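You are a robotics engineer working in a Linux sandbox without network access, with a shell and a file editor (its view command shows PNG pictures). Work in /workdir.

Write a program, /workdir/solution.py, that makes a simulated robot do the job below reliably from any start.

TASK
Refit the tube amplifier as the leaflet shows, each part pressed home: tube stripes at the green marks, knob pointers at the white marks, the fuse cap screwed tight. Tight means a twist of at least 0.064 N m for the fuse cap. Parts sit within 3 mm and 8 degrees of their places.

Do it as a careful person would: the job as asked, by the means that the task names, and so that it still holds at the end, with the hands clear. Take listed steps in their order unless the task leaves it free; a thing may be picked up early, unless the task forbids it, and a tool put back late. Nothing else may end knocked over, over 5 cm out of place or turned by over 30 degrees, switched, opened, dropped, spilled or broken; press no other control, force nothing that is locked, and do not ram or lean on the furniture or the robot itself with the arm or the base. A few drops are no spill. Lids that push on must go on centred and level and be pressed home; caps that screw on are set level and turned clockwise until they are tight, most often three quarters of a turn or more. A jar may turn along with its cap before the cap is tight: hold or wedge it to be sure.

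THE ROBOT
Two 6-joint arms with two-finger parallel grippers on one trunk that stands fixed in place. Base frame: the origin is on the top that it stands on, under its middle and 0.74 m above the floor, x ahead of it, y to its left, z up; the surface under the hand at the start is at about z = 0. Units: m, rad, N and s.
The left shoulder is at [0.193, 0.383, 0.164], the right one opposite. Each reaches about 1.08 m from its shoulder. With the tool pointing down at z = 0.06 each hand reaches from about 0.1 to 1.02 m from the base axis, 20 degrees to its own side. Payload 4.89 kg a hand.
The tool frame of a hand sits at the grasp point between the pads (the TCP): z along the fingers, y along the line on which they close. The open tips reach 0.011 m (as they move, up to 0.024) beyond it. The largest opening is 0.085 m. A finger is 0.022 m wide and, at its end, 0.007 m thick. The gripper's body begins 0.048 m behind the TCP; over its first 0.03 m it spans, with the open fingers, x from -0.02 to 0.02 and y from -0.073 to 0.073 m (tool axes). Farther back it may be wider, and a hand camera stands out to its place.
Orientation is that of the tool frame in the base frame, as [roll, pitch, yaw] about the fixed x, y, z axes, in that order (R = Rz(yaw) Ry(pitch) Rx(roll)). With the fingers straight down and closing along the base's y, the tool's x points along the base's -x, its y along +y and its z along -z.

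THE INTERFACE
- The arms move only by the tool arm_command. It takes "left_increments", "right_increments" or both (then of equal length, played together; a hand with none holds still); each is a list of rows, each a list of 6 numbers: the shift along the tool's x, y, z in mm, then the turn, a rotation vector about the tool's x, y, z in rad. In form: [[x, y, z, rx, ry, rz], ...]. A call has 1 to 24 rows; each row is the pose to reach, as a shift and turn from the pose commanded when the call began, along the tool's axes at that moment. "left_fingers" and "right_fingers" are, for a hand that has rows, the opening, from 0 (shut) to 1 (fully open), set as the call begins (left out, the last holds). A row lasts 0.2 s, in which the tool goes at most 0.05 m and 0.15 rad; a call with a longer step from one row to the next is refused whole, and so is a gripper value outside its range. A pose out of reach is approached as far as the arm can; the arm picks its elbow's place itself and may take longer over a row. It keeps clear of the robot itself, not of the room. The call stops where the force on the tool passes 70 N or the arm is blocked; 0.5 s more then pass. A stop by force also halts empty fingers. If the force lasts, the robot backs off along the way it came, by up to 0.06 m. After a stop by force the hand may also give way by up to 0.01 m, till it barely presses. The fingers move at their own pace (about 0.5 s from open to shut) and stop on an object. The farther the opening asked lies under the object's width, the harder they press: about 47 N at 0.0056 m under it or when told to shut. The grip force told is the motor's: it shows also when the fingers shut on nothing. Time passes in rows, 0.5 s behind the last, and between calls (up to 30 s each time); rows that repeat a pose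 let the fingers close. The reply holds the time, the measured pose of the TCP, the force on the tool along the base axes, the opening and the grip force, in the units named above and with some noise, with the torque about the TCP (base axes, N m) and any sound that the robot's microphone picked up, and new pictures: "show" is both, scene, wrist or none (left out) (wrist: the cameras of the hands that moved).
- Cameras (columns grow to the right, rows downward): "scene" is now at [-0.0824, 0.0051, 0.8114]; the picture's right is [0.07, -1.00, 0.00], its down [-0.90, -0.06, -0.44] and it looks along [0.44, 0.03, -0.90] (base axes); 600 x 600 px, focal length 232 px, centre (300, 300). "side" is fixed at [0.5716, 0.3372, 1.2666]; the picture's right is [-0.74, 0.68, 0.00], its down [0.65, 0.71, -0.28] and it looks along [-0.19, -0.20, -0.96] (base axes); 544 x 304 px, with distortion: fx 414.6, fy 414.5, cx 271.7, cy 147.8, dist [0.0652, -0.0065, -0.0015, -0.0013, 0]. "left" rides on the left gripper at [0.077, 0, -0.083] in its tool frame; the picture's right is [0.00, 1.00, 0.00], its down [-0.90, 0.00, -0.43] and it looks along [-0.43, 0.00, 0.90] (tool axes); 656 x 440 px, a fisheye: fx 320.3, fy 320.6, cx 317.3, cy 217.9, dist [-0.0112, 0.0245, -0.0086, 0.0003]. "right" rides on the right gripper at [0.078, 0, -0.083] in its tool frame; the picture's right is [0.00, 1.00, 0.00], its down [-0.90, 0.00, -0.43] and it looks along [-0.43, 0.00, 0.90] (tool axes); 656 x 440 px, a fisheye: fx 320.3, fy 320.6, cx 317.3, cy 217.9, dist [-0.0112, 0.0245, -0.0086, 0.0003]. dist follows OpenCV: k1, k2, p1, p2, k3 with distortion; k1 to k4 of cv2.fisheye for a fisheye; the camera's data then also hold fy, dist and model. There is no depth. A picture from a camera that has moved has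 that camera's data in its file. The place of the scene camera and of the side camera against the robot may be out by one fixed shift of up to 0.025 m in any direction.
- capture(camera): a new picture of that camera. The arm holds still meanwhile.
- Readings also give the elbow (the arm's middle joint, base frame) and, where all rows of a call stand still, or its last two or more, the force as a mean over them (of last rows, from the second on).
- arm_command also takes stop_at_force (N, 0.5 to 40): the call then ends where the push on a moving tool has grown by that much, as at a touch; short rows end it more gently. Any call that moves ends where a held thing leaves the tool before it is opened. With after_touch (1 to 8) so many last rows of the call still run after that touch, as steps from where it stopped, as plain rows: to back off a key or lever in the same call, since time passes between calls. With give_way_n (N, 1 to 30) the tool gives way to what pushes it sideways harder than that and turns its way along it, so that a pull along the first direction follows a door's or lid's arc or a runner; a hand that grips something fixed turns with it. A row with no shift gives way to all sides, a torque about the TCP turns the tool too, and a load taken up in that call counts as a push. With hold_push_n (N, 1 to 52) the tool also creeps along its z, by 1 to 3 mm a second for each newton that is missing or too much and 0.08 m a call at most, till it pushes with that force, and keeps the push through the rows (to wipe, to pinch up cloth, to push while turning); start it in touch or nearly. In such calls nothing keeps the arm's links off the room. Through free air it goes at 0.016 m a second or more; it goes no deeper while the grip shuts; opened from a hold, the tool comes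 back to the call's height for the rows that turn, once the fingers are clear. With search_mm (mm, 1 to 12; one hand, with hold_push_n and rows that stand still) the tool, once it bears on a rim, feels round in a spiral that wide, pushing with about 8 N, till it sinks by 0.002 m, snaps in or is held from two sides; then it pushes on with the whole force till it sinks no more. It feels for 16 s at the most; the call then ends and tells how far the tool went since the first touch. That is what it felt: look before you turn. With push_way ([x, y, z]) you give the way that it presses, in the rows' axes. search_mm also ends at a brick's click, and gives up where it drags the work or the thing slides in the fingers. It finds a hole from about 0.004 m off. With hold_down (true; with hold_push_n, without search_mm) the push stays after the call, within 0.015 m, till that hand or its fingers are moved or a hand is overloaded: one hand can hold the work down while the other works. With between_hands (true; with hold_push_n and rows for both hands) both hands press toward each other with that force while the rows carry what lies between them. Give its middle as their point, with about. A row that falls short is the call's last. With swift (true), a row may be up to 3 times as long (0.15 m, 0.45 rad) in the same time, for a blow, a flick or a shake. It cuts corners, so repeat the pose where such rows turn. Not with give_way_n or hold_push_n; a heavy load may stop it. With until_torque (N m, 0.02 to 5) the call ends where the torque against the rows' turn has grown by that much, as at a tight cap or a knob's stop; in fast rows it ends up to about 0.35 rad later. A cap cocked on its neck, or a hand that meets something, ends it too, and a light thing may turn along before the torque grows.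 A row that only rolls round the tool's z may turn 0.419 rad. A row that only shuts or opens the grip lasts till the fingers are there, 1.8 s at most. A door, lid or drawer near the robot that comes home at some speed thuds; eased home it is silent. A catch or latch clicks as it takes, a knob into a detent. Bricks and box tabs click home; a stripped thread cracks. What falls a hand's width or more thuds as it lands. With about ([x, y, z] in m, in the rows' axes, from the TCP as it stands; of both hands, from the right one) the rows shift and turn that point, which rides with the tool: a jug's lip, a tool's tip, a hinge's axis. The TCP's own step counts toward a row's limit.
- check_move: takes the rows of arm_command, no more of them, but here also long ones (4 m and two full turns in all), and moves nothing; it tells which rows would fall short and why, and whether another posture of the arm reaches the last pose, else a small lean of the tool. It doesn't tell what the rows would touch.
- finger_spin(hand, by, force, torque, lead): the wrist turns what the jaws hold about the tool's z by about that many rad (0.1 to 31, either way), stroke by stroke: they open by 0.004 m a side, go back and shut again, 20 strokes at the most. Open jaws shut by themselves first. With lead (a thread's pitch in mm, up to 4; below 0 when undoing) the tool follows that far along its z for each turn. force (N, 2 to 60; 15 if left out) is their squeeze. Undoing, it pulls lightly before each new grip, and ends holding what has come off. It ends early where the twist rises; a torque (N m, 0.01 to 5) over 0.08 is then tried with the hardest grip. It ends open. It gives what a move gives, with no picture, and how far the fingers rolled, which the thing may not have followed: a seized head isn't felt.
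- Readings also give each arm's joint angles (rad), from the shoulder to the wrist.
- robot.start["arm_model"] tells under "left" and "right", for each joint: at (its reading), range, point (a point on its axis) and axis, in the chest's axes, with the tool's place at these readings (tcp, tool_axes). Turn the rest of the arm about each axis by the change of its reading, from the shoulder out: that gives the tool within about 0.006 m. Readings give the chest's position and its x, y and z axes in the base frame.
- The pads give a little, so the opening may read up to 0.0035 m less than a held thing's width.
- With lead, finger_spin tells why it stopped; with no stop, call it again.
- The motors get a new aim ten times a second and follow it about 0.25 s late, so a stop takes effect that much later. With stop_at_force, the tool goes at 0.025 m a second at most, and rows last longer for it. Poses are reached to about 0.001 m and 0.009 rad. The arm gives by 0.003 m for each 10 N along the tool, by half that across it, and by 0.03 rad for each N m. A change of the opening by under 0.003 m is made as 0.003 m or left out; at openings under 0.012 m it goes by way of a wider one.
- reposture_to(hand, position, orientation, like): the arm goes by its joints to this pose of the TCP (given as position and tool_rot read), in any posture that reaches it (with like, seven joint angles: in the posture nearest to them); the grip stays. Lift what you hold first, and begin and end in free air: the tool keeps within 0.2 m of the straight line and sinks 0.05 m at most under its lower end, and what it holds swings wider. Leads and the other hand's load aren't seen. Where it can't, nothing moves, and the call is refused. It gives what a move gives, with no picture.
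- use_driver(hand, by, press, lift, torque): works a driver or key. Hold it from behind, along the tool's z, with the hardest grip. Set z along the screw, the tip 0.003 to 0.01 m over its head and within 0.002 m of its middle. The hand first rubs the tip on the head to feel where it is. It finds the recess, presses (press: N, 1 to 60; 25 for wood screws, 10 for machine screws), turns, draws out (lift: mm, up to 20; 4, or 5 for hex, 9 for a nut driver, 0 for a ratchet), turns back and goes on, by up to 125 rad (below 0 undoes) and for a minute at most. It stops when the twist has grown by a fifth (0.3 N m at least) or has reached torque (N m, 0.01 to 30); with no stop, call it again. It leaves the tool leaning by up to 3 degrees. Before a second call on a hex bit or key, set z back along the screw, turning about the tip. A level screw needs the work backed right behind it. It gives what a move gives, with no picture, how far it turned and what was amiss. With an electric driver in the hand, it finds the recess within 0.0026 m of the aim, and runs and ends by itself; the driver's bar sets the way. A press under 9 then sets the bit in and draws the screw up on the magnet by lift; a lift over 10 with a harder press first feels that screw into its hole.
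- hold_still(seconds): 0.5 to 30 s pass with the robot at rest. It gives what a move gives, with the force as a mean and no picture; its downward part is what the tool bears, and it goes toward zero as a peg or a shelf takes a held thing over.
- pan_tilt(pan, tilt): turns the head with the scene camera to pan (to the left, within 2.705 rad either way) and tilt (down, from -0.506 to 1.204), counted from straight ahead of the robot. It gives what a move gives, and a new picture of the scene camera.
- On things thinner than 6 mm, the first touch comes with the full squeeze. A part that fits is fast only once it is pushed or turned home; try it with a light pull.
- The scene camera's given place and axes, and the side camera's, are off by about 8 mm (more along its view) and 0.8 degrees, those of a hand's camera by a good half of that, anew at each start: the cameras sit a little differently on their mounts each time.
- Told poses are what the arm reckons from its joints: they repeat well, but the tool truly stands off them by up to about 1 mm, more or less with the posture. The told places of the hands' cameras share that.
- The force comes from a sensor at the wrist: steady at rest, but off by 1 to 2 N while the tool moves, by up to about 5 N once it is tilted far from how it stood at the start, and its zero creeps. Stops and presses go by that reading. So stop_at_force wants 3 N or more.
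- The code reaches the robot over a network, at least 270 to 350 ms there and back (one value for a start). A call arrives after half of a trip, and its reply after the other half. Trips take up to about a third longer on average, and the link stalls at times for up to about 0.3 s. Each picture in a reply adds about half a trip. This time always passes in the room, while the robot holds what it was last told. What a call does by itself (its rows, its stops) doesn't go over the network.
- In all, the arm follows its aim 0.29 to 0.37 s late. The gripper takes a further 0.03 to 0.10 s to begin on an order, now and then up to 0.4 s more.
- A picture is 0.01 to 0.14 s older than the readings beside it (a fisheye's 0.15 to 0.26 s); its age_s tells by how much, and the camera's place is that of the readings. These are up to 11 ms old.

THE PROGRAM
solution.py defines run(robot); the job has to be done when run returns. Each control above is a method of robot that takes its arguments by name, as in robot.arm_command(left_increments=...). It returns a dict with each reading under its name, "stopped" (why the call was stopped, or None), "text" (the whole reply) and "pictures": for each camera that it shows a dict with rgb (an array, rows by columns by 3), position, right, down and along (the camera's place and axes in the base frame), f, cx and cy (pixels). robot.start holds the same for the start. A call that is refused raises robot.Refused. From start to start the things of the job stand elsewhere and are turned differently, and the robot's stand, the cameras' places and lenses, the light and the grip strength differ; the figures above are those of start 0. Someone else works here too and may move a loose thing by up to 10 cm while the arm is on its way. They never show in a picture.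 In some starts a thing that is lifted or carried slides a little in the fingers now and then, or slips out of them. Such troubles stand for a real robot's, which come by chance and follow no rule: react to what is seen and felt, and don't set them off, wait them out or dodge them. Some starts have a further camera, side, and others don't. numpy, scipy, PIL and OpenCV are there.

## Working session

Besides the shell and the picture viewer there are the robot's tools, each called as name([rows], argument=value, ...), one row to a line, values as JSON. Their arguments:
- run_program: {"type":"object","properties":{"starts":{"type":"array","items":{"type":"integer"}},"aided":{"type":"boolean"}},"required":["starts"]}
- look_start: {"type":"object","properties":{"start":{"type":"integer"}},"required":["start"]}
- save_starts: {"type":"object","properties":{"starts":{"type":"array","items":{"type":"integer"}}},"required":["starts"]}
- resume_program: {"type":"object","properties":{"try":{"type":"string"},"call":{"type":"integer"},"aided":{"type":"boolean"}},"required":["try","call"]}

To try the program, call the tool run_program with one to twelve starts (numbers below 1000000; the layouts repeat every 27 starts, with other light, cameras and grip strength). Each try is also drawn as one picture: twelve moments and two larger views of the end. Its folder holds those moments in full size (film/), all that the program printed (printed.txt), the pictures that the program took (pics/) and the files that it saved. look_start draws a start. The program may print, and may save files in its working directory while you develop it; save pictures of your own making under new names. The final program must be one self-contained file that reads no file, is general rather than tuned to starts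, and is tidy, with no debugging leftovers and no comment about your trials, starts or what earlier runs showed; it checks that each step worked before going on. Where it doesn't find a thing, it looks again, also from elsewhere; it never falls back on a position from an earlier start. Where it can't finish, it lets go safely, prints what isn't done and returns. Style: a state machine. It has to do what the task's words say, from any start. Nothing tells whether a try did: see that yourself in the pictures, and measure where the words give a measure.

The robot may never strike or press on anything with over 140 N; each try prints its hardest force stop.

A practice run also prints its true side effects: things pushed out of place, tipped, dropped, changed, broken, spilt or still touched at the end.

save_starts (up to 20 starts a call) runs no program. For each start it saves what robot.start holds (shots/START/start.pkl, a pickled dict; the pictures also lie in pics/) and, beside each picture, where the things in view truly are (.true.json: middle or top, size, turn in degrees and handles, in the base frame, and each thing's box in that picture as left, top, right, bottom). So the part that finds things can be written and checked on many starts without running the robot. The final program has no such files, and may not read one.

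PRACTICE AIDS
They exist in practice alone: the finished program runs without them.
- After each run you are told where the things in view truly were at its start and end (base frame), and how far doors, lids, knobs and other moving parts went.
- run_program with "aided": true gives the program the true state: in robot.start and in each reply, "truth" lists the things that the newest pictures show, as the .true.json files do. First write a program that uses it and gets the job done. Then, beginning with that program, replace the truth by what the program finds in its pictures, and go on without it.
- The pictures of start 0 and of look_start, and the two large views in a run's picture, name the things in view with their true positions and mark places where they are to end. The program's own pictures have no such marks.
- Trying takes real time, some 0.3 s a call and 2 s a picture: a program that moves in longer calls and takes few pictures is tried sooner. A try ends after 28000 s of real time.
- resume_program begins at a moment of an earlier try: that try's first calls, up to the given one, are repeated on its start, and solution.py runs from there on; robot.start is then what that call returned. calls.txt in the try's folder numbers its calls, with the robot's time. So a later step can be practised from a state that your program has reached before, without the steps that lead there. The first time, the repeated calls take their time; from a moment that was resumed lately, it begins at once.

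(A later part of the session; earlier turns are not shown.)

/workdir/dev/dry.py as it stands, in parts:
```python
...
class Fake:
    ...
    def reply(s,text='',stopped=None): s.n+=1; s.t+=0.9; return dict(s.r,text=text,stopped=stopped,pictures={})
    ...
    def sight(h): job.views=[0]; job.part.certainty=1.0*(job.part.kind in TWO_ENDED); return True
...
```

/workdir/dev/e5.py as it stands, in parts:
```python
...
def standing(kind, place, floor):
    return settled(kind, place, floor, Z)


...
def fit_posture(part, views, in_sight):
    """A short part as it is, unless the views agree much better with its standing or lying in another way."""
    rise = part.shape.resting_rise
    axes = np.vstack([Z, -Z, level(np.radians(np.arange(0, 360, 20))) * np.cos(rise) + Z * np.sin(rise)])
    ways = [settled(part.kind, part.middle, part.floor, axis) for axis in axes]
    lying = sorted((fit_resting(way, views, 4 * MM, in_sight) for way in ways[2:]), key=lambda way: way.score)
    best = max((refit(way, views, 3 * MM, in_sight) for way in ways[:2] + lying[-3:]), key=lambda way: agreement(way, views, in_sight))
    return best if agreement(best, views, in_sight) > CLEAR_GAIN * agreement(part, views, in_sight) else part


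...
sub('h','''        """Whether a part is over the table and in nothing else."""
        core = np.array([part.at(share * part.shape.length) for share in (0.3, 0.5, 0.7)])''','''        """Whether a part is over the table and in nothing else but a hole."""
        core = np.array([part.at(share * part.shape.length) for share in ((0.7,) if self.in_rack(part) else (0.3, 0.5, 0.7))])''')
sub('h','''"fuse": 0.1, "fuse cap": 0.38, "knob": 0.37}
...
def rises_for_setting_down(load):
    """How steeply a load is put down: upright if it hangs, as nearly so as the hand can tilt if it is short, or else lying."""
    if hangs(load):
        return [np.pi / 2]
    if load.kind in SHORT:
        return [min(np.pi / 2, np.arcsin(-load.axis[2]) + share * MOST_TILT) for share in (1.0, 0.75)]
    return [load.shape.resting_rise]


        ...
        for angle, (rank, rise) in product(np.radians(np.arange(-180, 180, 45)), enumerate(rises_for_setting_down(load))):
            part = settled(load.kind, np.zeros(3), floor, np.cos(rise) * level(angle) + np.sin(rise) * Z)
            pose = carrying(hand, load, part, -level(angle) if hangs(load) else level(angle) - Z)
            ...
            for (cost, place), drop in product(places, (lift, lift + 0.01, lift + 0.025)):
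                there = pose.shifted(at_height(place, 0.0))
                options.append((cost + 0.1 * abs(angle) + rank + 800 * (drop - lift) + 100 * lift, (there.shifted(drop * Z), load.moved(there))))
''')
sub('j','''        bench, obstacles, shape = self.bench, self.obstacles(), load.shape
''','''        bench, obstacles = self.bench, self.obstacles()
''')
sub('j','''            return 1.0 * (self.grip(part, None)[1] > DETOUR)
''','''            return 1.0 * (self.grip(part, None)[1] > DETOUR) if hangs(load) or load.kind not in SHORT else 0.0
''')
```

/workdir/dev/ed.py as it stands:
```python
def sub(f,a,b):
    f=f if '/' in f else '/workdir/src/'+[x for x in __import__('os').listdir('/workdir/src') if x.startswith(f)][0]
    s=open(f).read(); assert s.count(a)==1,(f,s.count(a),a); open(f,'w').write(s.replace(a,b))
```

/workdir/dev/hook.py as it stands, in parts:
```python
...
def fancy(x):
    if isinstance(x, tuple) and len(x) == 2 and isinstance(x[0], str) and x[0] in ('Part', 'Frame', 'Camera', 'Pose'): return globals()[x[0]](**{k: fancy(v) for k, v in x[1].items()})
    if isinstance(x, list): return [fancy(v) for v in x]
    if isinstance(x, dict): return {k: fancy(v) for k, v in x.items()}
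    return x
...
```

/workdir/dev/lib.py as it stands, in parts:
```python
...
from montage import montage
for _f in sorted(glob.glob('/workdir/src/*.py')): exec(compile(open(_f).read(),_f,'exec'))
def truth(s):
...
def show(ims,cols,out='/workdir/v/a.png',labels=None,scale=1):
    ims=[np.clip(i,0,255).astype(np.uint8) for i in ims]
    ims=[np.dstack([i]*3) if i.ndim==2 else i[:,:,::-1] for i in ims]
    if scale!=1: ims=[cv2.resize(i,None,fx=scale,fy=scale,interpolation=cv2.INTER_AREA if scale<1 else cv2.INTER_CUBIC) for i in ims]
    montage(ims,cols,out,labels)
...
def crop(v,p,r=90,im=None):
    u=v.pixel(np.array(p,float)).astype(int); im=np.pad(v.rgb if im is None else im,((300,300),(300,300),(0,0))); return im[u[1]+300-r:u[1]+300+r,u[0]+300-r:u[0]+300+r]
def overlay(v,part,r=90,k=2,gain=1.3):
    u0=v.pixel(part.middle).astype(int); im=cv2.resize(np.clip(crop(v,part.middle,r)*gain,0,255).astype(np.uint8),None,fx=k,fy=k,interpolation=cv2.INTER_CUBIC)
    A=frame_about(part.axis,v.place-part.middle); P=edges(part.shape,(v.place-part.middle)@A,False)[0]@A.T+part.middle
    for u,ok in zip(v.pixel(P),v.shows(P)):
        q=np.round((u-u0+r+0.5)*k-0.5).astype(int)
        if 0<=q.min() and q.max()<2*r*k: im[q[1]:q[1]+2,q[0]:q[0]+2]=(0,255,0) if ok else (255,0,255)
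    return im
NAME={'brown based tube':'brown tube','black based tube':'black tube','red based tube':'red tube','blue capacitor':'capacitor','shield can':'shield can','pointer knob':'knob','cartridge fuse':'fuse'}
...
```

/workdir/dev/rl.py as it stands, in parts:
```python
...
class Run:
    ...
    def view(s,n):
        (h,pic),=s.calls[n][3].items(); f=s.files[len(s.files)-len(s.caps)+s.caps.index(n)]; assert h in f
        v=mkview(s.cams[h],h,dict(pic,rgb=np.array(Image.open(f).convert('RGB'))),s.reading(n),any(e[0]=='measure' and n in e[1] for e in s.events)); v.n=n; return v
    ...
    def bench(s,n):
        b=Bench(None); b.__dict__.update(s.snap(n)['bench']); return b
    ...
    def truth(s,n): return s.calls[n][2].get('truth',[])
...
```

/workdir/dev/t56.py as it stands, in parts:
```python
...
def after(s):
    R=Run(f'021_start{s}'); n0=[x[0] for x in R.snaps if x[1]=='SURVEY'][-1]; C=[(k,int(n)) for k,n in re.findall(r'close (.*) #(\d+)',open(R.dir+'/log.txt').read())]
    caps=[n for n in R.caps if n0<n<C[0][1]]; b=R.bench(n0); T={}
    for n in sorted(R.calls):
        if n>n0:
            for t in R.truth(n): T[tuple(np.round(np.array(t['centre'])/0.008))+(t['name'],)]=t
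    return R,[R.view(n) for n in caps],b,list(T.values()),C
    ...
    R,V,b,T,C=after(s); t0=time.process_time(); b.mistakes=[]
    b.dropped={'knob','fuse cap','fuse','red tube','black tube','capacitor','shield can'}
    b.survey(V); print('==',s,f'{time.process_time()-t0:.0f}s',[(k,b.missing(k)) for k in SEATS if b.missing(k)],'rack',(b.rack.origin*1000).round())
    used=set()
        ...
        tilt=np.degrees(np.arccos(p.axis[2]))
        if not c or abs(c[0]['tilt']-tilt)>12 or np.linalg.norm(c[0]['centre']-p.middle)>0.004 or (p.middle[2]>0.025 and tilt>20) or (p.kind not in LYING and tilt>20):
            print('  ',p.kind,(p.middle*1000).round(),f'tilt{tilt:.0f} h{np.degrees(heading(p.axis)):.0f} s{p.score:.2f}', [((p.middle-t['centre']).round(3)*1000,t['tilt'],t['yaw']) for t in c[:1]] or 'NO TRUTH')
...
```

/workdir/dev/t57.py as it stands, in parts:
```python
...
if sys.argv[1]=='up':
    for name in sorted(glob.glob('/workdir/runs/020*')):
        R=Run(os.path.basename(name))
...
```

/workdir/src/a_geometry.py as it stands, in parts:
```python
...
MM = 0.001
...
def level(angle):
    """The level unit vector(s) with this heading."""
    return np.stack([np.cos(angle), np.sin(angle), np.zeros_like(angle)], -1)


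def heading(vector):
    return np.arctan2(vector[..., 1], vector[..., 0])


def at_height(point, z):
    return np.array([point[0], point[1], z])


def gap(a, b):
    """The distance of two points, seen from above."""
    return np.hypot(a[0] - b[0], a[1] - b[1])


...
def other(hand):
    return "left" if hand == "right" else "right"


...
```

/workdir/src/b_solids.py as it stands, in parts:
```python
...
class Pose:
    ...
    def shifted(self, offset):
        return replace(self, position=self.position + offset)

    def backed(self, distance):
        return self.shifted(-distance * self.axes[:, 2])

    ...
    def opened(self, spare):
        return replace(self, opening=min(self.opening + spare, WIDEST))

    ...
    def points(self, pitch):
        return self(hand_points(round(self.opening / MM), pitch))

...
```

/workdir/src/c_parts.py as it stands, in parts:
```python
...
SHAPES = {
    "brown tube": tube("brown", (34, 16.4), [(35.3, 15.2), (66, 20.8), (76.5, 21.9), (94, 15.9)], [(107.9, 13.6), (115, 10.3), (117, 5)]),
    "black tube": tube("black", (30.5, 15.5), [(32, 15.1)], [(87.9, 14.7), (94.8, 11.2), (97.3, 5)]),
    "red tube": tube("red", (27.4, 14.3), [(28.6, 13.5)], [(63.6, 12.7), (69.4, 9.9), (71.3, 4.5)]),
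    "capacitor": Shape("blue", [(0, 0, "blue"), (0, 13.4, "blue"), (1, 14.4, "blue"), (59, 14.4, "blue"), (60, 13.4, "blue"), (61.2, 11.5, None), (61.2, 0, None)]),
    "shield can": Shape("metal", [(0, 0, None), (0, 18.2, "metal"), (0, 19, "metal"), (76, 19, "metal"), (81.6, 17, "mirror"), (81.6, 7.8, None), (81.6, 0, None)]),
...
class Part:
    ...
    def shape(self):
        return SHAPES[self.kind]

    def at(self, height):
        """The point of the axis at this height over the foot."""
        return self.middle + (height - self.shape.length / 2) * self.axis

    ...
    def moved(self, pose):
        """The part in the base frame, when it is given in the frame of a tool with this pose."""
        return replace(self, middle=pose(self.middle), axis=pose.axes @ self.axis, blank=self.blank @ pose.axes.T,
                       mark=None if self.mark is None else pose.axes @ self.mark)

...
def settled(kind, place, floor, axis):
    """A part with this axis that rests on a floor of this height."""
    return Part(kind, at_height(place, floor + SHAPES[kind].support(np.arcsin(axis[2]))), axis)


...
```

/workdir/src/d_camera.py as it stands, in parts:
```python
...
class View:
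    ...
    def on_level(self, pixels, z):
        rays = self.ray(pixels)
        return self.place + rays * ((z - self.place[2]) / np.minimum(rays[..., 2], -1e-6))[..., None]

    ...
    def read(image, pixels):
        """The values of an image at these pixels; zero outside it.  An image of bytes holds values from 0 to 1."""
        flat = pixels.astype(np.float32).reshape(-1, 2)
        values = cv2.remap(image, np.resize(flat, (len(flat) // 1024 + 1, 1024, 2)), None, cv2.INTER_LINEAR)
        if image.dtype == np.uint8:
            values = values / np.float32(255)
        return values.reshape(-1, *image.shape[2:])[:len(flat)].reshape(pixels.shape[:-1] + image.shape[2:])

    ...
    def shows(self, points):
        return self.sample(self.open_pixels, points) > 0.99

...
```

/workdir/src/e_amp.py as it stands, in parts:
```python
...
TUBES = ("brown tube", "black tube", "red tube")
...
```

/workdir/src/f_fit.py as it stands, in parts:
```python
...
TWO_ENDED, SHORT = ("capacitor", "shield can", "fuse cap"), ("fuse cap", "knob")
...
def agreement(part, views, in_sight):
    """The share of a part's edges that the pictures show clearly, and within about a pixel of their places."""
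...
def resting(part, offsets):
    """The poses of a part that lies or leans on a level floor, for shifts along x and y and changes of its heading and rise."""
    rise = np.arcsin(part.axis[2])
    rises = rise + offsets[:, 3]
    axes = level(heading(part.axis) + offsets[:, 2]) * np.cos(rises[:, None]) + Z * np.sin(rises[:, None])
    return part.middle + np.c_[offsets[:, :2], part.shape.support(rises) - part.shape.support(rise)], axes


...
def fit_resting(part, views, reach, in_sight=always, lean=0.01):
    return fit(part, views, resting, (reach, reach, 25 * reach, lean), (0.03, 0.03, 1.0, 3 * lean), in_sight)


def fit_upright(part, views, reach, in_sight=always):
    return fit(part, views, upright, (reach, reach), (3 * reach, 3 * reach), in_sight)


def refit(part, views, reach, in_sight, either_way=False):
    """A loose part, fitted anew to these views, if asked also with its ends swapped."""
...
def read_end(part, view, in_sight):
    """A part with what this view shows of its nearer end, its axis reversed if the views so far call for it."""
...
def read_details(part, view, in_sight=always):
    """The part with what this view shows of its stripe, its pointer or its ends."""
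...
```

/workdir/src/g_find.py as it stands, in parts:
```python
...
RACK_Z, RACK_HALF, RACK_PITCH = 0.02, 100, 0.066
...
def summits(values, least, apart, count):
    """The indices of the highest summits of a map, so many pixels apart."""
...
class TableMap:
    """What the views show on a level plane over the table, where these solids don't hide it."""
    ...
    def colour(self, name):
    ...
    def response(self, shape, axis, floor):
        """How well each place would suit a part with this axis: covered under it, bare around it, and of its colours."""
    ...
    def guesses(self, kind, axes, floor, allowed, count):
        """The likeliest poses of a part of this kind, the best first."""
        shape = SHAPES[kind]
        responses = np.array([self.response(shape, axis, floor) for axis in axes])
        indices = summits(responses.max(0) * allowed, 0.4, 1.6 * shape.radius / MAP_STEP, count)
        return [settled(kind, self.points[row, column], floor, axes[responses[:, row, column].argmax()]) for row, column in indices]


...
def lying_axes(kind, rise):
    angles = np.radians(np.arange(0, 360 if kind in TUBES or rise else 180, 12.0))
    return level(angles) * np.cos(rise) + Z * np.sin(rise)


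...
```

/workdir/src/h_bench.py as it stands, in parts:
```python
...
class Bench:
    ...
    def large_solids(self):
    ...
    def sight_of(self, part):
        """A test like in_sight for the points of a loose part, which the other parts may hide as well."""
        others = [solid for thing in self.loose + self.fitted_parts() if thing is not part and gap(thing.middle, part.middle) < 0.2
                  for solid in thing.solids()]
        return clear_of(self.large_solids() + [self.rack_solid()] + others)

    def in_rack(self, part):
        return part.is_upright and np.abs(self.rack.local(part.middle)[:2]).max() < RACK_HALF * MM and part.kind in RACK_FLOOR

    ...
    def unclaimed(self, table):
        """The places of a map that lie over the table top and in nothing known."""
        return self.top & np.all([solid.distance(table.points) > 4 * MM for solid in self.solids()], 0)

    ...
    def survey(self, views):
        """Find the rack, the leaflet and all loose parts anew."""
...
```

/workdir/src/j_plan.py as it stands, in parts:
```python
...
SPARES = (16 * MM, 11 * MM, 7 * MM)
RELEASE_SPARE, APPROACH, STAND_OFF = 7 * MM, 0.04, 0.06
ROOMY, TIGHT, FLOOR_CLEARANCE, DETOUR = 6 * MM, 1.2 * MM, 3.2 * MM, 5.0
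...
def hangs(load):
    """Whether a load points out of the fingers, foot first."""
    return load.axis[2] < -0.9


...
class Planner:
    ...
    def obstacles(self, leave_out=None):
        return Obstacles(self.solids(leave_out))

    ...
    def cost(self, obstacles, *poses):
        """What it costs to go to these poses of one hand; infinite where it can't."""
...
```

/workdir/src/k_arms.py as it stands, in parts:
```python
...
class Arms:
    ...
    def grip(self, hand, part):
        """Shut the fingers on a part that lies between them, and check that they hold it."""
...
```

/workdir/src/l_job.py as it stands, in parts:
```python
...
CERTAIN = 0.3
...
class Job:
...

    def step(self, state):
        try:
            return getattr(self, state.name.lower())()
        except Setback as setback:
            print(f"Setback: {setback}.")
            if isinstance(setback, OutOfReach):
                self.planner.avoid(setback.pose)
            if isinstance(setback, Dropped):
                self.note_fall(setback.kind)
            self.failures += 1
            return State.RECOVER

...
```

```bash
cd /workdir/dev && export OMP_NUM_THREADS=1 OPENBLAS_NUM_THREADS=1 && cat > e6.py <<'E'
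from ed import sub
sub('h','''        core = np.array([part.at(share * part.shape.length) for share in ((0.7,) if self.in_rack(part) else (0.3, 0.5, 0.7))])''','''        core = np.array([part.at(share * part.shape.length) for share in (0.3, 0.5, 0.7)])
        core = core[core[:, 2] > RACK_Z + 5 * MM] if self.in_rack(part) else core''')
sub('j','''                there = pose.shifted(at_height(place, 0.0))
                options.append((cost + 0.1 * abs(angle) + rank + 800 * (drop - lift) + 100 * lift, (there.shifted(drop * Z), load.moved(there))))

        def extra_cost(option):
            pose, part = option[0].opened(SPARES[0]), option[1]
            if self.cost(obstacles, pose, pose.backed(APPROACH)) > 2:
                return np.inf
            return 1.0 * (self.grip(part, None)[1] > DETOUR) if hangs(load) or load.kind not in SHORT else 0.0
''','''                there = pose.shifted(at_height(place, 0.0))
                left = standing(load.kind, place, floor) if toppled else load.moved(there)
                options.append((cost + 0.1 * abs(angle) + rank + 800 * drop - 700 * lift, (there.shifted(drop * Z), left)))

        def extra_cost(option):
            pose, part = option[0].opened(SPARES[0]), option[1]
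            if self.cost(obstacles, pose, pose.backed(APPROACH)) > 2:
                return np.inf
            return 0.0 if toppled else 1.0 * (self.grip(part, None)[1] > DETOUR)
''')
sub('j','''        bench, obstacles = self.bench, self.obstacles()
        if hangs(load) and''','''        bench, obstacles, toppled = self.bench, self.obstacles(), load.kind in SHORT and not hangs(load)
        if hangs(load) and''')
E
python e6.py; sed -i "s/b.dropped=/b.fallen=/" t56.py
python - <<'E'
s=open('t56.py').read()
s=s.replace("    b.survey(V);","    if os.environ.get('NOFUSE'): b.mistakes=[p for p in fancy(pickle.load(open(f'cache/after{s}.pkl','rb')))['loose'] if p.kind=='fuse']\n    b.survey(V);")
s=s.replace("if not c or abs","if (not c and (T or p.middle[2]>0.025 and tilt>20)) or c and abs").replace("or np.linalg.norm(c[0]['centre']-p.middle)>0.004","or c and np.linalg.norm(c[0]['centre']-p.middle)>0.004")
open('t56.py','w').write(s)
E
export NOFUSE=1; (python t56.py 41 47 > /tmp/a.txt 2>&1 & python t56.py 50 53 > /tmp/b.txt 2>&1; wait); cat /tmp/a.txt /tmp/b.txt
```

```text
== 41 60s [] rack [306. 397.   0.]
   red tube [237. 402.  34.] tilt93 h60 s0.54 [(array([-2., -0., -0.]), 93, -32.0)]
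   knob [ 168. -223.   10.] tilt0 h0 s0.45 [(array([ 0., -1., -3.]), 100, -118.0)]
   knob [ 183. -152.   10.] tilt0 h0 s0.44 NO TRUTH
   fuse cap [ 534. -280.   13.] tilt0 h0 s0.44 NO TRUTH
   knob [ 262. -213.   10.] tilt0 h0 s0.37 [(array([ 2., -3., -3.]), 100, -157.0)]
   fuse [166. 321.   3.] tilt91 h171 s0.73 [(array([-1.,  1.,  0.]), 90, 81.0)]
== 47 45s [] rack [399. 247.   0.]
   red tube [375. 152.  34.] tilt93 h-129 s0.57 NO TRUTH
   black tube [352. 257.  35.] tilt91 h135 s0.43 NO TRUTH
== 50 60s [('fuse cap', 1)] rack [350. 315.   0.]
   fuse [263. 257.  23.] tilt90 h14 s0.45 [(array([-0.,  1.,  0.]), 90, -76.0)]
   knob [ -31. -133.   10.] tilt0 h0 s0.48 NO TRUTH
   knob [ 199. -292.   10.] tilt0 h0 s0.42 [(array([-1., -2., -3.]), 100, -10.0)]
   black tube [408. 191.  16.] tilt91 h-4 s0.43 [(array([ 1., -0., -4.]), 98, 115.0)]
   knob [ 125. -194.   10.] tilt0 h0 s0.39 [(array([-2., -2., -3.]), 100, 23.0)]
== 53 49s [] rack [283. 405.   0.]
   red tube [201. 384.  34.] tilt93 h-54 s0.54 [(array([ 0.,  1., -0.]), 93, 35.0)]
   black tube [269. 338.  35.] tilt91 h-85 s0.40 [(array([-1.,  2.,  0.]), 91, 4.0)]
   knob [ 342. -298.   10.] tilt0 h0 s0.45 NO TRUTH
   knob [  94. -222.   10.] tilt0 h0 s0.42 [(array([-0., -3., -3.]), 100, -159.0)]
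   knob [ 200. -175.   10.] tilt0 h0 s0.38 [(array([-1., -2., -3.]), 100, -45.0)]
   knob [ 70. -91.  10.] tilt0 h0 s0.37 [(array([-4.,  4., -0.]), 180, 33.0)]
```

```bash
cd /workdir/dev && export OMP_NUM_THREADS=1 OPENBLAS_NUM_THREADS=1 && cat > t59.py <<'E'
from rl import *
from t56 import after
ims=[];labs=[]
for s,near in ((50,(0.167,-0.326)),(41,(0.534,-0.28))):
    R,V,b,T,C=after(s); b.__dict__.update(fancy(pickle.load(open(f'cache/after{s}.pkl','rb')))); b.fallen=set(); b.doubted=[]; b.loose=[p for p in b.loose if p.kind!='fuse cap']
    kind='fuse cap'; table=TableMap(V,0.0096,b.large_solids()); allowed=b.unclaimed(table)
    G=table.guesses(kind,lying_axes(kind,SHAPES[kind].resting_rise),0.0,allowed,5)
    print(s,'rise',SHAPES[kind].resting_rise)
    for g in G:
        f=fit_resting(g,V,3*MM,b.in_sight); u=fit_upright(settled(kind,g.middle,0,-Z),V,3*MM,b.in_sight); print((g.middle*1000).round(),f'{f.score:.2f} {u.score:.2f}')
    p=min(G,key=lambda g:gap(g.middle,near))
    for v in sorted([v for v in V+[R.view(n) for k,n in C] if v.shows(p.middle[None])[0]],key=lambda v:np.linalg.norm(v.place-p.middle))[:4]:
        q=fit_posture(refit(standing(kind,p.middle,0),[v],3*MM,always),[v],always); q=read_details(q,v)
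        print(v.n,f'{np.linalg.norm(v.place-p.middle):.2f}',(q.middle*1000).round(1),q.axis.round(2),f'{q.score:.2f} c{q.certainty:.2f}'); ims.append(overlay(v,q,r=40,k=3,gain=1.8)); labs.append(f'{s} {v.n}')
show(ims,4,labels=labs)
E
python t59.py
```

```text
50 rise 0.0
[473.  36.  10.] 0.24 0.21
[473.  74.  10.] 0.25 0.19
[369. 176.  10.] 0.31 0.35
[473.  20.  10.] 0.22 0.20
[473.  56.  10.] 0.23 0.18
221 0.38 [472.4  19.7  13.2] [-0. -0. -1.] 0.20 c0.87
193 0.40 [454.   31.4   9.6] [-0.12 -0.99 -0.  ] 0.28 c0.00
228 0.40 [465.4  11.5   9.7] [-0.99 -0.15 -0.01] 0.28 c0.00
198 0.40 [478.2  18.5   9.7] [-1.    0.01 -0.01] 0.27 c0.00
41 rise 0.0
[475. 164.  10.] 0.25 0.28
[ 535. -280.   10.] 0.35 0.58
[475.  94.  10.] 0.18 0.26
[475. 130.  10.] 0.26 0.26
[475. 148.  10.] 0.26 0.24
286 0.24 [ 534.  -280.3   13.2] [-0. -0. -1.] 0.53 c0.55
284 0.32 [ 534.4 -280.1   13.2] [-0. -0. -1.] 0.59 c0.42
233 0.41 [ 533.6 -280.7   13.2] [-0. -0. -1.] 0.46 c0.90
276 0.41 [ 535.1 -280.1   13.2] [0. 0. 1.] 0.64 c0.00
```

```bash
cd /workdir/dev && export OMP_NUM_THREADS=1 OPENBLAS_NUM_THREADS=1 && cat > t60.py <<'E'
from rl import *
from t56 import after
R,V,b,T,C=after(50); b.__dict__.update(fancy(pickle.load(open(f'cache/after50.pkl','rb')))); b.fallen=set(); b.doubted=[]
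v=R.view(261); p=v.on_level(np.array([108+169/0.85,40+169/0.85]),0.013); print(p)
kind='fuse cap'; table=TableMap(V,0.0096,b.large_solids()); allowed=b.unclaimed(table)
r=np.max([table.response(SHAPES[kind],a,0.0) for a in np.vstack([Z,lying_axes(kind,0.0)])],0)*allowed
d=np.linalg.norm((table.points-p)[...,:2],axis=-1); print('true',r[d<0.012].max(),'summits',[(table.points[i].round(2)[:2],round(float(r[i]),2)) for i in summits(r,0.3,8,14)])
q=table.points[np.unravel_index((r*(d<0.012)).argmax(),r.shape)]
print([f'{fit_upright(settled(kind,q,0,a),V,3*MM,b.in_sight).score:.2f}' for a in (Z,-Z)],max(fit_resting(settled(kind,q,0,a),V,3*MM,b.in_sight).score for a in lying_axes(kind,0)[::2]))
ims=[np.rot90(x,1)[::1]*255 for x in (table.covered,table.colour('black'),np.clip(r/1.5,0,1))]
show([cv2.resize(i,None,fx=0.66,fy=0.66) for i in ims]+[cv2.resize(np.clip(crop(R.view(n),q,40)*1.8,0,255).astype(np.uint8),(288,288)) for n in (248,261,268)],3)
E
python t60.py
```

```text
[ 0.18964895 -0.17249269  0.013     ]
true 1.478428 summits [(array([ 0.19, -0.17]), 1.48), (array([0.47, 0.04]), 1.19), (array([0.47, 0.07]), 1.17), (array([0.37, 0.18]), 1.16), (array([0.47, 0.02]), 1.16), (array([0.47, 0.06]), 1.16), (array([ 0.47, -0.  ]), 1.15), (array([0.32, 0.18]), 1.15), (array([ 0.11, -0.35]), 1.13), (array([0.47, 0.1 ]), 1.13), (array([ 0.47, -0.06]), 1.1), (array([ 0.05, -0.34]), 1.1), (array([ 0.47, -0.11]), 1.1), (array([ 0.47, -0.02]), 1.1)]
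['0.34', '0.46'] 0.2709714791875067
```

```bash
cd /workdir/dev && export OMP_NUM_THREADS=1 OPENBLAS_NUM_THREADS=1 && cat > e7.py <<'E'
from ed import sub
sub('h','''            guesses = table.guesses(kind, lying_axes(kind, SHAPES[kind].resting_rise), floor, allowed, 5)
            fits += [fit_resting(guess, views, 3 * MM, self.in_sight) for guess in guesses]''','''            axes = [*lying_axes(kind, SHAPES[kind].resting_rise)] + [-Z] * (kind in SHORT)
            fits += [(fit_upright if guess.is_on_end else fit_resting)(guess, views, 3 * MM, self.in_sight)
                     for guess in table.guesses(kind, axes, floor, allowed, 8)]''')
sub('h','where they lie flat on top of this box','where they have come to rest on top of this box')
E
python e7.py; cat > t61.py <<'E'
"""replay the close looks of recorded runs with the present code and compare with the truth"""
from rl import *
E0,E1=[],[]
for name in sorted(glob.glob('/workdir/runs/020*'))[int(sys.argv[1])::2]:
    R=Run(os.path.basename(name)); views=[]; last=None
    for e in R.events:
        if e[0]=='measure' and e[3][1]['kind']=='fuse cap':
            p=R.part(e[1][0]); q=read_end(replace(p,certainty=5.0),R.view(e[1][0]),always); print(name[-2:],e[1],'held cap',f'{q.certainty-5:.2f}')
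        if e[0]!='sight' or not e[4]: continue
        n=e[1][0]; part,old=fancy(e[2]),fancy(e[3]); v=R.view(n); b=R.bench(n); q=min(b.loose,key=lambda x:gap(x.middle,part.middle)); sight=b.sight_of(q)
        if last is None or last.kind!=part.kind or gap(last.middle,part.middle)>1e-6: views=[]
        last=old
        seen=refit(part,[v],3*MM,sight,part.kind in TWO_ENDED and part.certainty<CERTAIN)
        if part.kind in SHORT: seen=fit_posture(seen,[v],sight)
        views=(views if gap(seen.middle,part.middle)<3*MM else [])+[v]
        if len(views)>1: seen=refit(seen,views,MM,sight)
        seen=read_details(seen,v,sight)
        if part.kind=='fuse cap': print(name[-2:],n,'cap',f'{seen.certainty:.2f}',seen.axis)
        if seen.axis@old.axis<0.98 or (seen.mark is None)!=(old.mark is None): print('CHANGED',name[-2:],n,part.kind,seen.axis,old.axis,seen.mark,old.mark)
        T=[t for t in R.truth(n) if NAME.get(t['name'])==part.kind and np.linalg.norm(t['centre']-old.middle)<0.01]
        if T and len(views)>1: E0.append(gap(old.middle,T[0]['centre'])); E1.append(gap(seen.middle,T[0]['centre']))
print(len(E0),'old',np.percentile(E0,[50,90,100])*1000,'new',np.percentile(E1,[50,90,100])*1000)
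E
(python t61.py 0 > /tmp/a.txt 2>&1 & python t61.py 1 > /tmp/b.txt 2>&1; wait); cat /tmp/a.txt /tmp/b.txt | cut -c1-150 | paste - - -
```

```text
/workdir/src/c_parts.py:85: RuntimeWarning: invalid value encountered in arcsin	  return self.middle[2] - self.shape.support(np.arcsin(self.axis[2]))	35 522 cap 0.95 [0. 0. 1.]
35 527 cap 0.86 [0. 0. 1.]	35 [531] held cap 0.66	35 [536] held cap 0.75
CHANGED 41 64 brown tube [-0.61510887 -0.78630426  0.05802328] [-0.64830452 -0.75631821  0.08765851] None [ 0.7397608  -0.65294809 -0.16251999]	41 602 cap 0.83 [0. 0. 1.]	41 604 cap 0.85 [0. 0. 1.]
41 [608] held cap -0.37	41 [613] held cap 0.64	47 726 cap 0.83 [0. 0. 1.]
47 728 cap 0.86 [0. 0. 1.]	47 [732] held cap 0.68	47 [737] held cap 0.58
Traceback (most recent call last):	  File "/workdir/dev/t61.py", line 14, in <module>	    if part.kind in SHORT: seen=fit_posture(seen,[v],sight)
  File "/workdir/src/f_fit.py", line 237, in <genexpr>	    best = max((refit(way, views, 3 * MM, in_sight) for way in ways[:2] + lying[-3:]), key=lambda way: agreement(way, views, in_sight))	                ~~~~~^^^^^^^^^^^^^^^^^^^^^^^^^^^^^^
  File "/workdir/src/f_fit.py", line 228, in refit	    return best_polished([best, unmoved], views, freedom, np.array(doubt), in_sight)	  File "/workdir/src/f_fit.py", line 195, in best_polished
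    return max((polish(guess, views, freedom, doubt, in_sight) for guess in guesses), key=lambda part: agreement(part, views, in_sight))	  File "/workdir/src/f_fit.py", line 195, in <genexpr>	    return max((polish(guess, views, freedom, doubt, in_sight) for guess in guesses), key=lambda part: agreement(part, views, in_sight))
37 [586] held cap 0.78	37 [591] held cap 0.79	Traceback (most recent call last):
  File "/workdir/dev/t61.py", line 14, in <module>	    if part.kind in SHORT: seen=fit_posture(seen,[v],sight)	                                ~~~~~~~~~~~^^^^^^^^^^^^^^^^
  File "/workdir/src/f_fit.py", line 237, in fit_posture	    best = max((refit(way, views, 3 * MM, in_sight) for way in ways[:2] + lying[-3:]), key=lambda way: agreement(way, views, in_sight))	  File "/workdir/src/f_fit.py", line 237, in <genexpr>
    best = max((refit(way, views, 3 * MM, in_sight) for way in ways[:2] + lying[-3:]), key=lambda way: agreement(way, views, in_sight))	                ~~~~~^^^^^^^^^^^^^^^^^^^^^^^^^^^^^^	  File "/workdir/src/f_fit.py", line 228, in refit
    return best_polished([best, unmoved], views, freedom, np.array(doubt), in_sight)	  File "/workdir/src/f_fit.py", line 195, in best_polished	    return max((polish(guess, views, freedom, doubt, in_sight) for guess in guesses), key=lambda part: agreement(part, views, in_sight))
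  File "/workdir/src/f_fit.py", line 195, in <genexpr>	    return max((polish(guess, views, freedom, doubt, in_sight) for guess in guesses), key=lambda part: agreement(part, views, in_sight))	                ~~~~~~^^^^^^^^^^^^^^^^^^^^^^^^^^^^^^^^^^^^^^^^
  File "/workdir/src/f_fit.py", line 177, in polish	    offsets, evidence = np.zeros(len(doubt)), gather(part, views, in_sight, crisp=True)	                                              ~~~~~~^^^^^^^^^^^^^^^^^^^^^^^^^^^^^^^^^^^
  File "/workdir/src/f_fit.py", line 141, in gather	    return sorted((e for e in (Evidence(view, part, in_sight, crisp) for view in views) if e.share > 0.2), key=lambda e: -e.weight)[:4]	           ~~~~~~^^^^^^^^^^^^^^^^^^^^^^^^^^^^^^^^^^^^^^^^^^^^^^^^^^^^^^^^^^^^^^^^^^^^^^^^^^^^^^^^^^^^^^^^^^^^^^^^^^^^^^^^^^^^^^^^^^
  File "/workdir/src/f_fit.py", line 141, in <genexpr>	    return sorted((e for e in (Evidence(view, part, in_sight, crisp) for view in views) if e.share > 0.2), key=lambda e: -e.weight)[:4]	                              ^^^^^^^^^^^^^^^^^^^^^^^^^^^^^^^^^^^^^^^^^^^^^^^^^^^^^^^^^
  File "/workdir/src/f_fit.py", line 141, in <genexpr>	    return sorted((e for e in (Evidence(view, part, in_sight, crisp) for view in views) if e.share > 0.2), key=lambda e: -e.weight)[:4]	                               ~~~~~~~~^^^^^^^^^^^^^^^^^^^^^^^^^^^^^
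  File "/workdir/src/f_fit.py", line 74, in __init__	    points, ways, colours = edges(part.shape, viewer, crisp)	                            ~~~~~^^^^^^^^^^^^^^^^^^^^^^^^^^^
  File "/workdir/src/f_fit.py", line 50, in edges	    points, ways, colours = (np.array(column) for column in zip(*found))	    ^^^^^^^^^^^^^^^^^^^^^
ValueError: not enough values to unpack (expected 3, got 0)		
```

```bash
cd /workdir/dev && export OMP_NUM_THREADS=1 OPENBLAS_NUM_THREADS=1 && grep -n "arcsin\|arccos" ../src/*.py | cut -c1-170; cat > e8.py <<'E'
from ed import sub
import re,glob
sub('a','''def at_height(point, z):''','''def elevation(vector):
    return np.arctan2(vector[2], np.hypot(vector[0], vector[1]))


def rising(angle, rise):
    """The unit vector(s) with this heading and elevation."""
    return level(angle) * np.cos(rise)[..., None] + Z * np.sin(rise)[..., None]


def at_height(point, z):''')
for f in glob.glob('/workdir/src/*.py'):
    s=open(f).read(); t=re.sub(r'np\.arcsin\(([a-z_.]*axis)\[2\]\)',r'elevation(\1)',s).replace('np.arcsin(-load.axis[2])','elevation(-load.axis)')
    if t!=s: open(f,'w').write(t)
sub('f','''    rise = part.shape.resting_rise
    axes = np.vstack([Z, -Z, level(np.radians(np.arange(0, 360, 20))) * np.cos(rise) + Z * np.sin(rise)])
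''','''    axes = np.vstack([Z, -Z, rising(np.radians(np.arange(0, 360, 20)), part.shape.resting_rise)])
''')
sub('f','''    axes = level(heading(part.axis) + offsets[:, 2]) * np.cos(rises[:, None]) + Z * np.sin(rises[:, None])
''','''    axes = rising(heading(part.axis) + offsets[:, 2], rises)
''')
sub('g','''    angles = np.radians(np.arange(0, 360 if kind in TUBES or rise else 180, 12.0))
    return level(angles) * np.cos(rise) + Z * np.sin(rise)''','''    return rising(np.radians(np.arange(0, 360 if kind in TUBES or rise else 180, 12.0)), rise)''')
sub('j','np.cos(rise) * level(angle) + np.sin(rise) * Z)','rising(angle, rise))')
sub('l','''        except Setback as setback:
            print(f"Setback: {setback}.")
            if isinstance(setback, OutOfReach):''','''        except (Setback, ValueError) as setback:
            print(f"Setback: {setback}.")
            if isinstance(setback, OutOfReach):''')
sub('l','''    def step(self, state):
''','''    def step(self, state):
        """Do one step.  A fit that breaks down on a poor picture counts as a setback like any other."""
''')
E
python e8.py; grep -n "arcsin\|arccos" ../src/*.py | cut -c1-170;  (python t61.py 0 > /tmp/a.txt 2>&1 & python t61.py 1 > /tmp/b.txt 2>&1; wait); cat /tmp/a.txt /tmp/b.txt | cut -c1-150 | tail -40 | paste - - -
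```

```text
../src/a_geometry.py:133:    pan = heading(last) - np.arcsin(WRIST_SIDE / distance)
../src/a_geometry.py:141:    elbow = np.arccos(cosine)
../src/a_geometry.py:143:    joints = np.array([pan, lift, elbow, lift + elbow - pitch, np.arccos(np.clip(z @ side, -1, 1)),
../src/c_parts.py:85:        return self.middle[2] - self.shape.support(np.arcsin(self.axis[2]))
../src/c_parts.py:115:    return Part(kind, at_height(place, floor + SHAPES[kind].support(np.arcsin(axis[2]))), axis)
../src/f_fit.py:36:            stations, angles = stations[np.abs(cosine) < 1], np.arccos(cosine[np.abs(cosine) < 1])
../src/f_fit.py:200:    rise = np.arcsin(part.axis[2])
../src/g_find.py:53:        z = self.points[0, 0, 2] - floor - shape.support(np.arcsin(axis[2]))
../src/j_plan.py:129:        return [min(np.pi / 2, np.arcsin(-load.axis[2]) + share * MOST_TILT) for share in (1.0, 0.75)]
../src/a_geometry.py:142:    pan = heading(last) - np.arcsin(WRIST_SIDE / distance)
../src/a_geometry.py:150:    elbow = np.arccos(cosine)
../src/a_geometry.py:152:    joints = np.array([pan, lift, elbow, lift + elbow - pitch, np.arccos(np.clip(z @ side, -1, 1)),
../src/f_fit.py:36:            stations, angles = stations[np.abs(cosine) < 1], np.arccos(cosine[np.abs(cosine) < 1])
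35 522 cap 0.95 [0. 0. 1.]	35 527 cap 0.86 [0. 0. 1.]	35 [531] held cap 0.66
35 [536] held cap 0.75	CHANGED 41 64 brown tube [-0.61510887 -0.78630426  0.05802328] [-0.64830452 -0.75631821  0.08765851] None [ 0.7397608  -0.65294809 -0.16251999]	41 602 cap 0.83 [0. 0. 1.]
41 604 cap 0.85 [0. 0. 1.]	41 [608] held cap -0.37	41 [613] held cap 0.64
47 726 cap 0.83 [0. 0. 1.]	47 728 cap 0.86 [0. 0. 1.]	47 [732] held cap 0.68
47 [737] held cap 0.58	CHANGED 52 148 black tube [-0.68495409  0.72823244 -0.02270267] [-0.66512688  0.74668431 -0.00829284] None [-0.74340191 -0.66316872 -0.08695321]	52 565 cap 0.85 [0. 0. 1.]
52 567 cap 0.87 [0. 0. 1.]	52 [571] held cap 0.04	52 [576] held cap 0.64
106 old [0.7534064  1.37530361 1.6906378 ] new [0.7623349  1.40221697 3.37351907]	37 576 cap 0.95 [0. 0. 1.]	37 582 cap 0.87 [0. 0. 1.]
37 [586] held cap 0.78	37 [591] held cap 0.79	42 577 cap 0.83 [0. 0. 1.]
42 579 cap 0.84 [0. 0. 1.]	42 [583] held cap -0.55	42 [588] held cap 0.59
50 595 cap 0.99 [0. 0. 1.]	50 598 cap 0.79 [0. 0. 1.]	50 [602] held cap 0.61
50 [607] held cap 0.66	53 642 cap 0.81 [0. 0. 1.]	53 644 cap 0.84 [0. 0. 1.]
53 [648] held cap -0.33	53 [653] held cap 0.69	53 [906] held cap -0.71
97 old [0.67111454 1.14473314 2.02843281] new [0.63945969 1.19650852 2.65022443]		
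```

```bash
cd /workdir/dev && cat dry.py; cat t9.py
```

```text
from lib import *
import lib
from multiprocessing import Pool
class Fake:
    class Refused(Exception): pass
    def __init__(s,layout):
        st=pickle.load(open(f'/workdir/shots/{layout}/start.pkl','rb')) if os.path.exists(f'/workdir/shots/{layout}/start.pkl') else pickle.load(open('/workdir/shots/0/start.pkl','rb'))
        s.start={k:v for k,v in st.items() if k!='pictures'}; s.r=dict(s.start); s.t=0; s.n=0; s.turned=0; s.log=[]; s.worst={}
    def reply(s,text='',stopped=None): s.n+=1; s.t+=0.9; return dict(s.r,text=text,stopped=stopped,pictures={})
    def capture(s,camera): s.t+=1; return s.reply()
    def arm_command(s,**kw):
        h='left' if 'left_increments' in kw else 'right'; job=s.job; p0=job.arms.pose(h); rows=np.array(kw[h+'_increments']); prev=np.zeros(6); text=''; stopped=None
        assert 1<=len(rows)<=24
        if h+'_fingers' in kw:
            w=kw[h+'_fingers']*0.085
            if w==0 and s.state not in('NUDGE','TAMP'):
                part=job.arms.carried(other(h)) if job.arms.load[other(h)] else (job.part if s.state=='PICK' else standing('fuse cap',p0.position,0.07))
                w=grip_width(part.relative(p0))
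            s.r[h+'_grip_width']=w
        obst=Obstacles(job.planner.solids(job.part if s.state in('PICK','NUDGE') else None)+job.arms.solids(other(h))[:12]); q0=p0.joints
        if s.state=='TAMP' and 'stop_at_force' in kw: rows=rows[rows[:,2]<28.5]
        for r in rows:
            if np.linalg.norm(r[:3]-prev[:3])>50 or np.linalg.norm(rotvec(turn(prev[3:],1).T@turn(r[3:],1)))>0.15: s.log.append(f'LONG ROW in {s.state}')
            s.t+=max(0.2,np.linalg.norm(r[:3]-prev[:3])/25 if 'stop_at_force' in kw else 0); prev=r
            p=Pose(h,p0(r[:3]*MM),p0.axes@turn(r[3:],1),s.r[h+'_grip_width'])
            if p.joints is None: s.log.append(f'no ik {s.state} {p.position.round(3)}'); continue
            if q0 is not None and np.abs(p.joints-q0).max()>0.6: s.log.append(f'joint jump {s.state} {(p.joints-q0).round(2)}')
            q0=p.joints
            room=min(obst.room(p.points(12),0.02),obst.link_room(h,p.joints,0.02)[0]+LINK_MARGIN)
            if room<0.0005: s.log.append(f'TOUCH {s.state} {job.kind} {h} {room*1000:.0f} {p.position.round(3)}')
            s.r[h+'_position'],s.r[h+'_tool_rot'],s.r[h+'_joint angles']=p.position,Rotation.from_matrix(p.axes).as_euler('xyz'),np.insert(p.joints,2,0)
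        s.r[h+'_wrist_torque']=[0,0,0.0]
        if kw.get('hold_push_n',0)>20 and s.state=='PRESS': text='heard: snap'
        if 'until_torque' in kw:
            s.turned+=abs(rows[-1,5])
            if s.turned>13: stopped='torque'; s.r[h+'_wrist_torque']=[0,0,0.3]; s.log.append(f'arc {np.degrees(job.angles[0]):.0f}..{np.degrees(job.angles[-1]):.0f}') if np.ptp(job.angles)<0.5 else 0
        return s.reply(text,stopped)
def one(layout):
    t0=time.process_time(); F=Fake(layout); job=F.job=Job(F); B=bench(layout); rnd=np.random.default_rng(layout); seq=[]
    while B.missing('knob'): B.loose.append(standing('knob',(0.019,-0.291),0))
    for p in B.loose:
        if p.kind=='knob': p.mark=level(rnd.uniform(-3.14,3.14))
        if p.kind in TUBES and p.is_upright: p.mark=level(np.pi+rnd.uniform(-.78,.78))
    job.arms.look=lambda h:F.capture(h); job.calibrate=lambda v:setattr(job.bench,'amplifier',B.amplifier); job.find_amplifier_again=lambda *v:0
    job.bench.survey=lambda v:job.bench.__dict__.update({k:getattr(B,k) for k in('rack','leaflet','top','bare','loose')})
    def sight(h): job.views=[0]; job.part.certainty=1.0*(job.part.kind in TWO_ENDED); return True
    def measure(h,v):
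        l=job.arms.load[h]
        if l.kind in TUBES and l.mark is None and rnd.random()<0.8: l.mark=frame_about(l.axis)@level(rnd.uniform(-3.14,3.14))
        return job.arms.carried(h)
    job.sight,job.measure=sight,measure; lib.locate=lambda v,a,*_:(a,5); lib.print=lambda x:F.log.append(f'[{job.kind}] '+x)
    step=job.step
    def st(x):
        F.state=x.name; seq.append(x.name)
        if os.environ.get('FROM') and x.name=='CHOOSE' and job.bench.rack is not None and not job.bench.fitted:
            job.bench.fitted=[(k,s) for k in SEATS for s in SEATS[k]][:int(os.environ['FROM'])]
            for k,s in job.bench.fitted: B.loose.remove(next(p for p in B.loose if p.kind==k))
        if os.environ.get('FROM'): print(x.name,job.kind,job.holder,None if job.part is None else job.part.middle.round(3),f'cpu{time.process_time()-t0:.0f}',flush=True); assert len(seq)<60
        return step(x)
    job.step=st; job.run()
    out=list(dict.fromkeys(x for x in F.log if 'refitted' not in x))
    print(layout,f'cpu{time.process_time()-t0:.0f} t{F.t:.0f} n{F.n}',{k:seq.count(k) for k in('PASS_OVER','NUDGE','SET_DOWN','RECOVER') if k in seq},out[:7],len(out) if len(out)>7 else '',flush=True)
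if __name__=='__main__':
    L=[int(a) for a in sys.argv[1:]] or range(27)
    one(L[0]) if len(L)==1 else Pool(2).map(one,L,1)
from lib import *
from multiprocessing import Pool
def one(s):
    V,amp,_=scan(s); t=time.process_time(); b=Bench(amp); b.survey(V); T=truth(s); out=[]
    for o in T:
        k=NAME[o['name']]; c=np.array(o['centre']); m=min([p for p in b.loose if p.kind==k],key=lambda p:gap(p.middle,c),default=None)
        e=np.linalg.norm(m.middle-c)*1000 if m else 999
        if e>3: out.append((k,o['centre'],round(float(e),1),m and round(m.score,2)))
    pickle.dump((b.amplifier.__dict__,b.rack.__dict__,b.leaflet.__dict__,[p.__dict__ for p in b.loose],b.top,b.bare),open(f'cache/bench{s}.pkl','wb'))
    M={k:b.missing(k) for k in SEATS if b.missing(k)}
    if M or out: print(s,round(time.process_time()-t,1),M,out,flush=True)
if __name__=='__main__':
    Pool(2).map(one,[int(a) for a in sys.argv[1:]] or range(27),1)
```

```bash
cd /workdir/dev && export OMP_NUM_THREADS=1 OPENBLAS_NUM_THREADS=1 && python - <<'E'
s=open('t61.py').read()
s=s.replace("        if part.kind in SHORT: seen=fit_posture(seen,[v],sight)\n","        first=seen\n").replace("if e[0]=='measure' and","if 0 and").replace("if part.kind=='fuse cap': print","if 0: print")
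s=s.replace("E1.append(gap(seen.middle,T[0]['centre']))","E1.append(gap(seen.middle,T[0]['centre'])); print(name[-2:],n,part.kind,len(views),'old',((old.middle-T[0]['centre'])*1000).round(1),f'{np.degrees(heading(old.axis)):.1f}','new',((seen.middle-T[0]['centre'])*1000).round(1),f'{np.degrees(heading(seen.axis)):.1f}','single',((first.middle-T[0]['centre'])*1000).round(1),T[0]['yaw'],[round(agreement(x,views,sight),2) for x in (old,seen)]) if max(E1[-1],E0[-1])>0.0016 else 0")
open('t62.py','w').write(s)
E
(python t62.py 0 > /tmp/a.txt 2>&1 & python t62.py 1 > /tmp/b.txt 2>&1; wait); cat /tmp/a.txt /tmp/b.txt | cut -c1-190
```

```text
35 784 knob 2 old [ 1.4  0.8 -0.5] 0.0 new [ 1.5  0.6 -0.5] 0.0 single [ 1.4  0.8 -0.5] -51.0 [np.float64(0.54), np.float64(0.56)]
CHANGED 41 64 brown tube [-0.61510887 -0.78630426  0.05802328] [-0.64830452 -0.75631821  0.08765851] None [ 0.7397608  -0.65294809 -0.16251999]
41 100 capacitor 2 old [ 1.4 -0.6  0.2] 9.5 new [ 1.5 -0.7  0. ] 9.5 single [ 1.3 -0.9 -0.2] -170.0 [np.float64(0.41), np.float64(0.4)]
47 285 black tube 2 old [-1.6  0.5  0.6] -111.6 new [-1.1  0.3  0.5] -112.5 single [-1.3  0.1  0.6] -28.0 [np.float64(0.45), np.float64(0.46)]
47 344 black tube 2 old [-0.7  1.5 -0.4] 0.0 new [-0.6  1.4 -0.4] 0.0 single [-0.7  1.5 -0.4] -72.0 [np.float64(0.59), np.float64(0.59)]
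47 385 red tube 2 old [-1.3 -1.1  0.1] 176.7 new [-1.3 -1.1  0.1] 176.7 single [-1.7  0.3  0.1] -104.0 [np.float64(0.48), np.float64(0.48)]
47 527 shield can 2 old [0.8 1.2 1.1] -129.9 new [2.2 2.6 2.1] -129.8 single [2.1 1.8 1.6] -130.0 [np.float64(0.19), np.float64(0.12)]
47 672 shield can 2 old [-1.1 -1.  -0.2] -153.2 new [-1.2 -1.7 -0.4] -152.4 single [-1.3 -2.  -0.6] 118.0 [np.float64(0.2), np.float64(0.2)]
47 703 fuse 2 old [-0.1  1.6  0. ] 0.0 new [-0.1  1.8  0. ] 0.0 single [-0.1  1.7  0. ] -84.0 [np.float64(0.45), np.float64(0.5)]
CHANGED 52 148 black tube [-0.68495409  0.72823244 -0.02270267] [-0.66512688  0.74668431 -0.00829284] None [-0.74340191 -0.66316872 -0.08695321]
106 old [0.7534064  1.37530361 1.6906378 ] new [0.7623349  1.40221697 3.37351907]
42 114 capacitor 2 old [-1.6  0.1 -0.5] 148.0 new [-1.6  0.1 -0.5] 148.0 single [-1.7  0.1 -0.5] -32.0 [np.float64(0.37), np.float64(0.37)]
42 319 red tube 2 old [ 1.  -1.7 -0.1] 35.3 new [ 1.7 -2.1 -0.1] 33.5 single [ 1.9 -1.  -0.1] 111.0 [np.float64(0.26), np.float64(0.28)]
53 118 capacitor 2 old [ 1.6  0.6 -0.3] 10.3 new [ 1.6  0.5 -0.3] 10.2 single [ 1.6  0.7 -0.3] -170.0 [np.float64(0.45), np.float64(0.46)]
53 416 red tube 2 old [ 0.3  1.7 -0.4] 0.0 new [ 0.3  1.7 -0.4] 0.0 single [-0.4  2.  -0.4] -101.0 [np.float64(0.4), np.float64(0.4)]
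97 old [0.67111454 1.14473314 2.02843281] new [0.63945969 1.19650852 2.65022443]
```

```bash
cd /workdir/dev && export OMP_NUM_THREADS=1 OPENBLAS_NUM_THREADS=1 && python - <<'E'
s=open('dry.py').read()
a=s.index("        if 'until_torque' in kw:"); b=s.index("        return s.reply(text,stopped)")
s=s[:a]+'''        if s.state=='SCREW' and kw.get('hold_push_n')==4:
            s.turned+=abs(rows[-1,5])
            if s.turned>13: s.r[h+'_wrist_torque']=[0,0,0.3]; s.log.append(f'arc {np.degrees(job.angles[0]):.0f}..{np.degrees(job.angles[-1]):.0f}') if np.ptp(job.angles)<0.5 else 0
'''+s[b:]
s=s.replace("    job.arms.look=lambda h","""    if os.environ.get('TOPPLE'):
        for k,p in enumerate(B.loose):
            axis=rising(rnd.uniform(-3.14,3.14),p.shape.resting_rise)
            if p.kind in SHORT: B.loose[k]=settled(p.kind,p.middle,0.0,axis if rnd.random()<0.7 else -Z)
            if p.kind=='fuse': B.loose[k]=settled(p.kind,p.middle+0.012*level(rnd.uniform(0,6.28)),RACK_Z,axis)
    job.arms.look=lambda h""")
s=s.replace("    def sight(h): job.views=[0];","    def sight(h):\n        if job.part.kind=='knob' and job.part.is_upright and job.part.mark is None: job.part.mark=level(rnd.uniform(-3.14,3.14))\n        job.views=[0];")
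s=s.replace("        if os.environ.get('FROM'): print(","        if os.environ.get('FROM') and not os.environ.get('TOPPLE'): print(")
open('dry.py','w').write(s)
E
time FROM=13 TOPPLE=1 python dry.py 0 1 2 3 4 5 6 7 2>&1 | cut -c1-420
```

```text
0 cpu102 t1347 n500 {'PASS_OVER': 1, 'NUDGE': 7} ['[fuse cap] There is no way to grip the fuse cap.', '[fuse cap] Not fitted: fuse cap, knob, knob, knob, knob.'] 
2 cpu80 t1363 n499 {'PASS_OVER': 1, 'NUDGE': 7} ['[fuse cap] There is no way to grip the fuse cap.', '[fuse cap] Not fitted: fuse cap, knob, knob, knob, knob.'] 
3 cpu35 t1335 n494 {'PASS_OVER': 1, 'NUDGE': 7} ['[fuse cap] There is no way to grip the fuse cap.', '[fuse cap] Not fitted: fuse cap, knob, knob, knob, knob.'] 
1 cpu270 t1331 n491 {'PASS_OVER': 1, 'NUDGE': 7} ['[fuse cap] There is no way to grip the fuse cap.', '[fuse cap] Not fitted: fuse cap, knob, knob, knob, knob.'] 
4 cpu88 t1330 n493 {'PASS_OVER': 1, 'NUDGE': 7} ['[fuse cap] There is no way to grip the fuse cap.', '[fuse cap] Not fitted: fuse cap, knob, knob, knob, knob.'] 
5 cpu62 t1364 n501 {'PASS_OVER': 1, 'NUDGE': 7} ['[fuse cap] There is no way to grip the fuse cap.', '[fuse cap] Not fitted: fuse cap, knob, knob, knob, knob.'] 
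6 cpu116 t1347 n497 {'PASS_OVER': 1, 'NUDGE': 7} ['[fuse cap] There is no way to grip the fuse cap.', '[fuse cap] Not fitted: fuse cap, knob, knob, knob, knob.'] 
7 cpu191 t1355 n498 {'PASS_OVER': 1, 'NUDGE': 7} ['[fuse cap] There is no way to grip the fuse cap.', '[fuse cap] Not fitted: fuse cap, knob, knob, knob, knob.'] 
real	8m50.547s
user	15m44.949s
sys	0m0.294s
```

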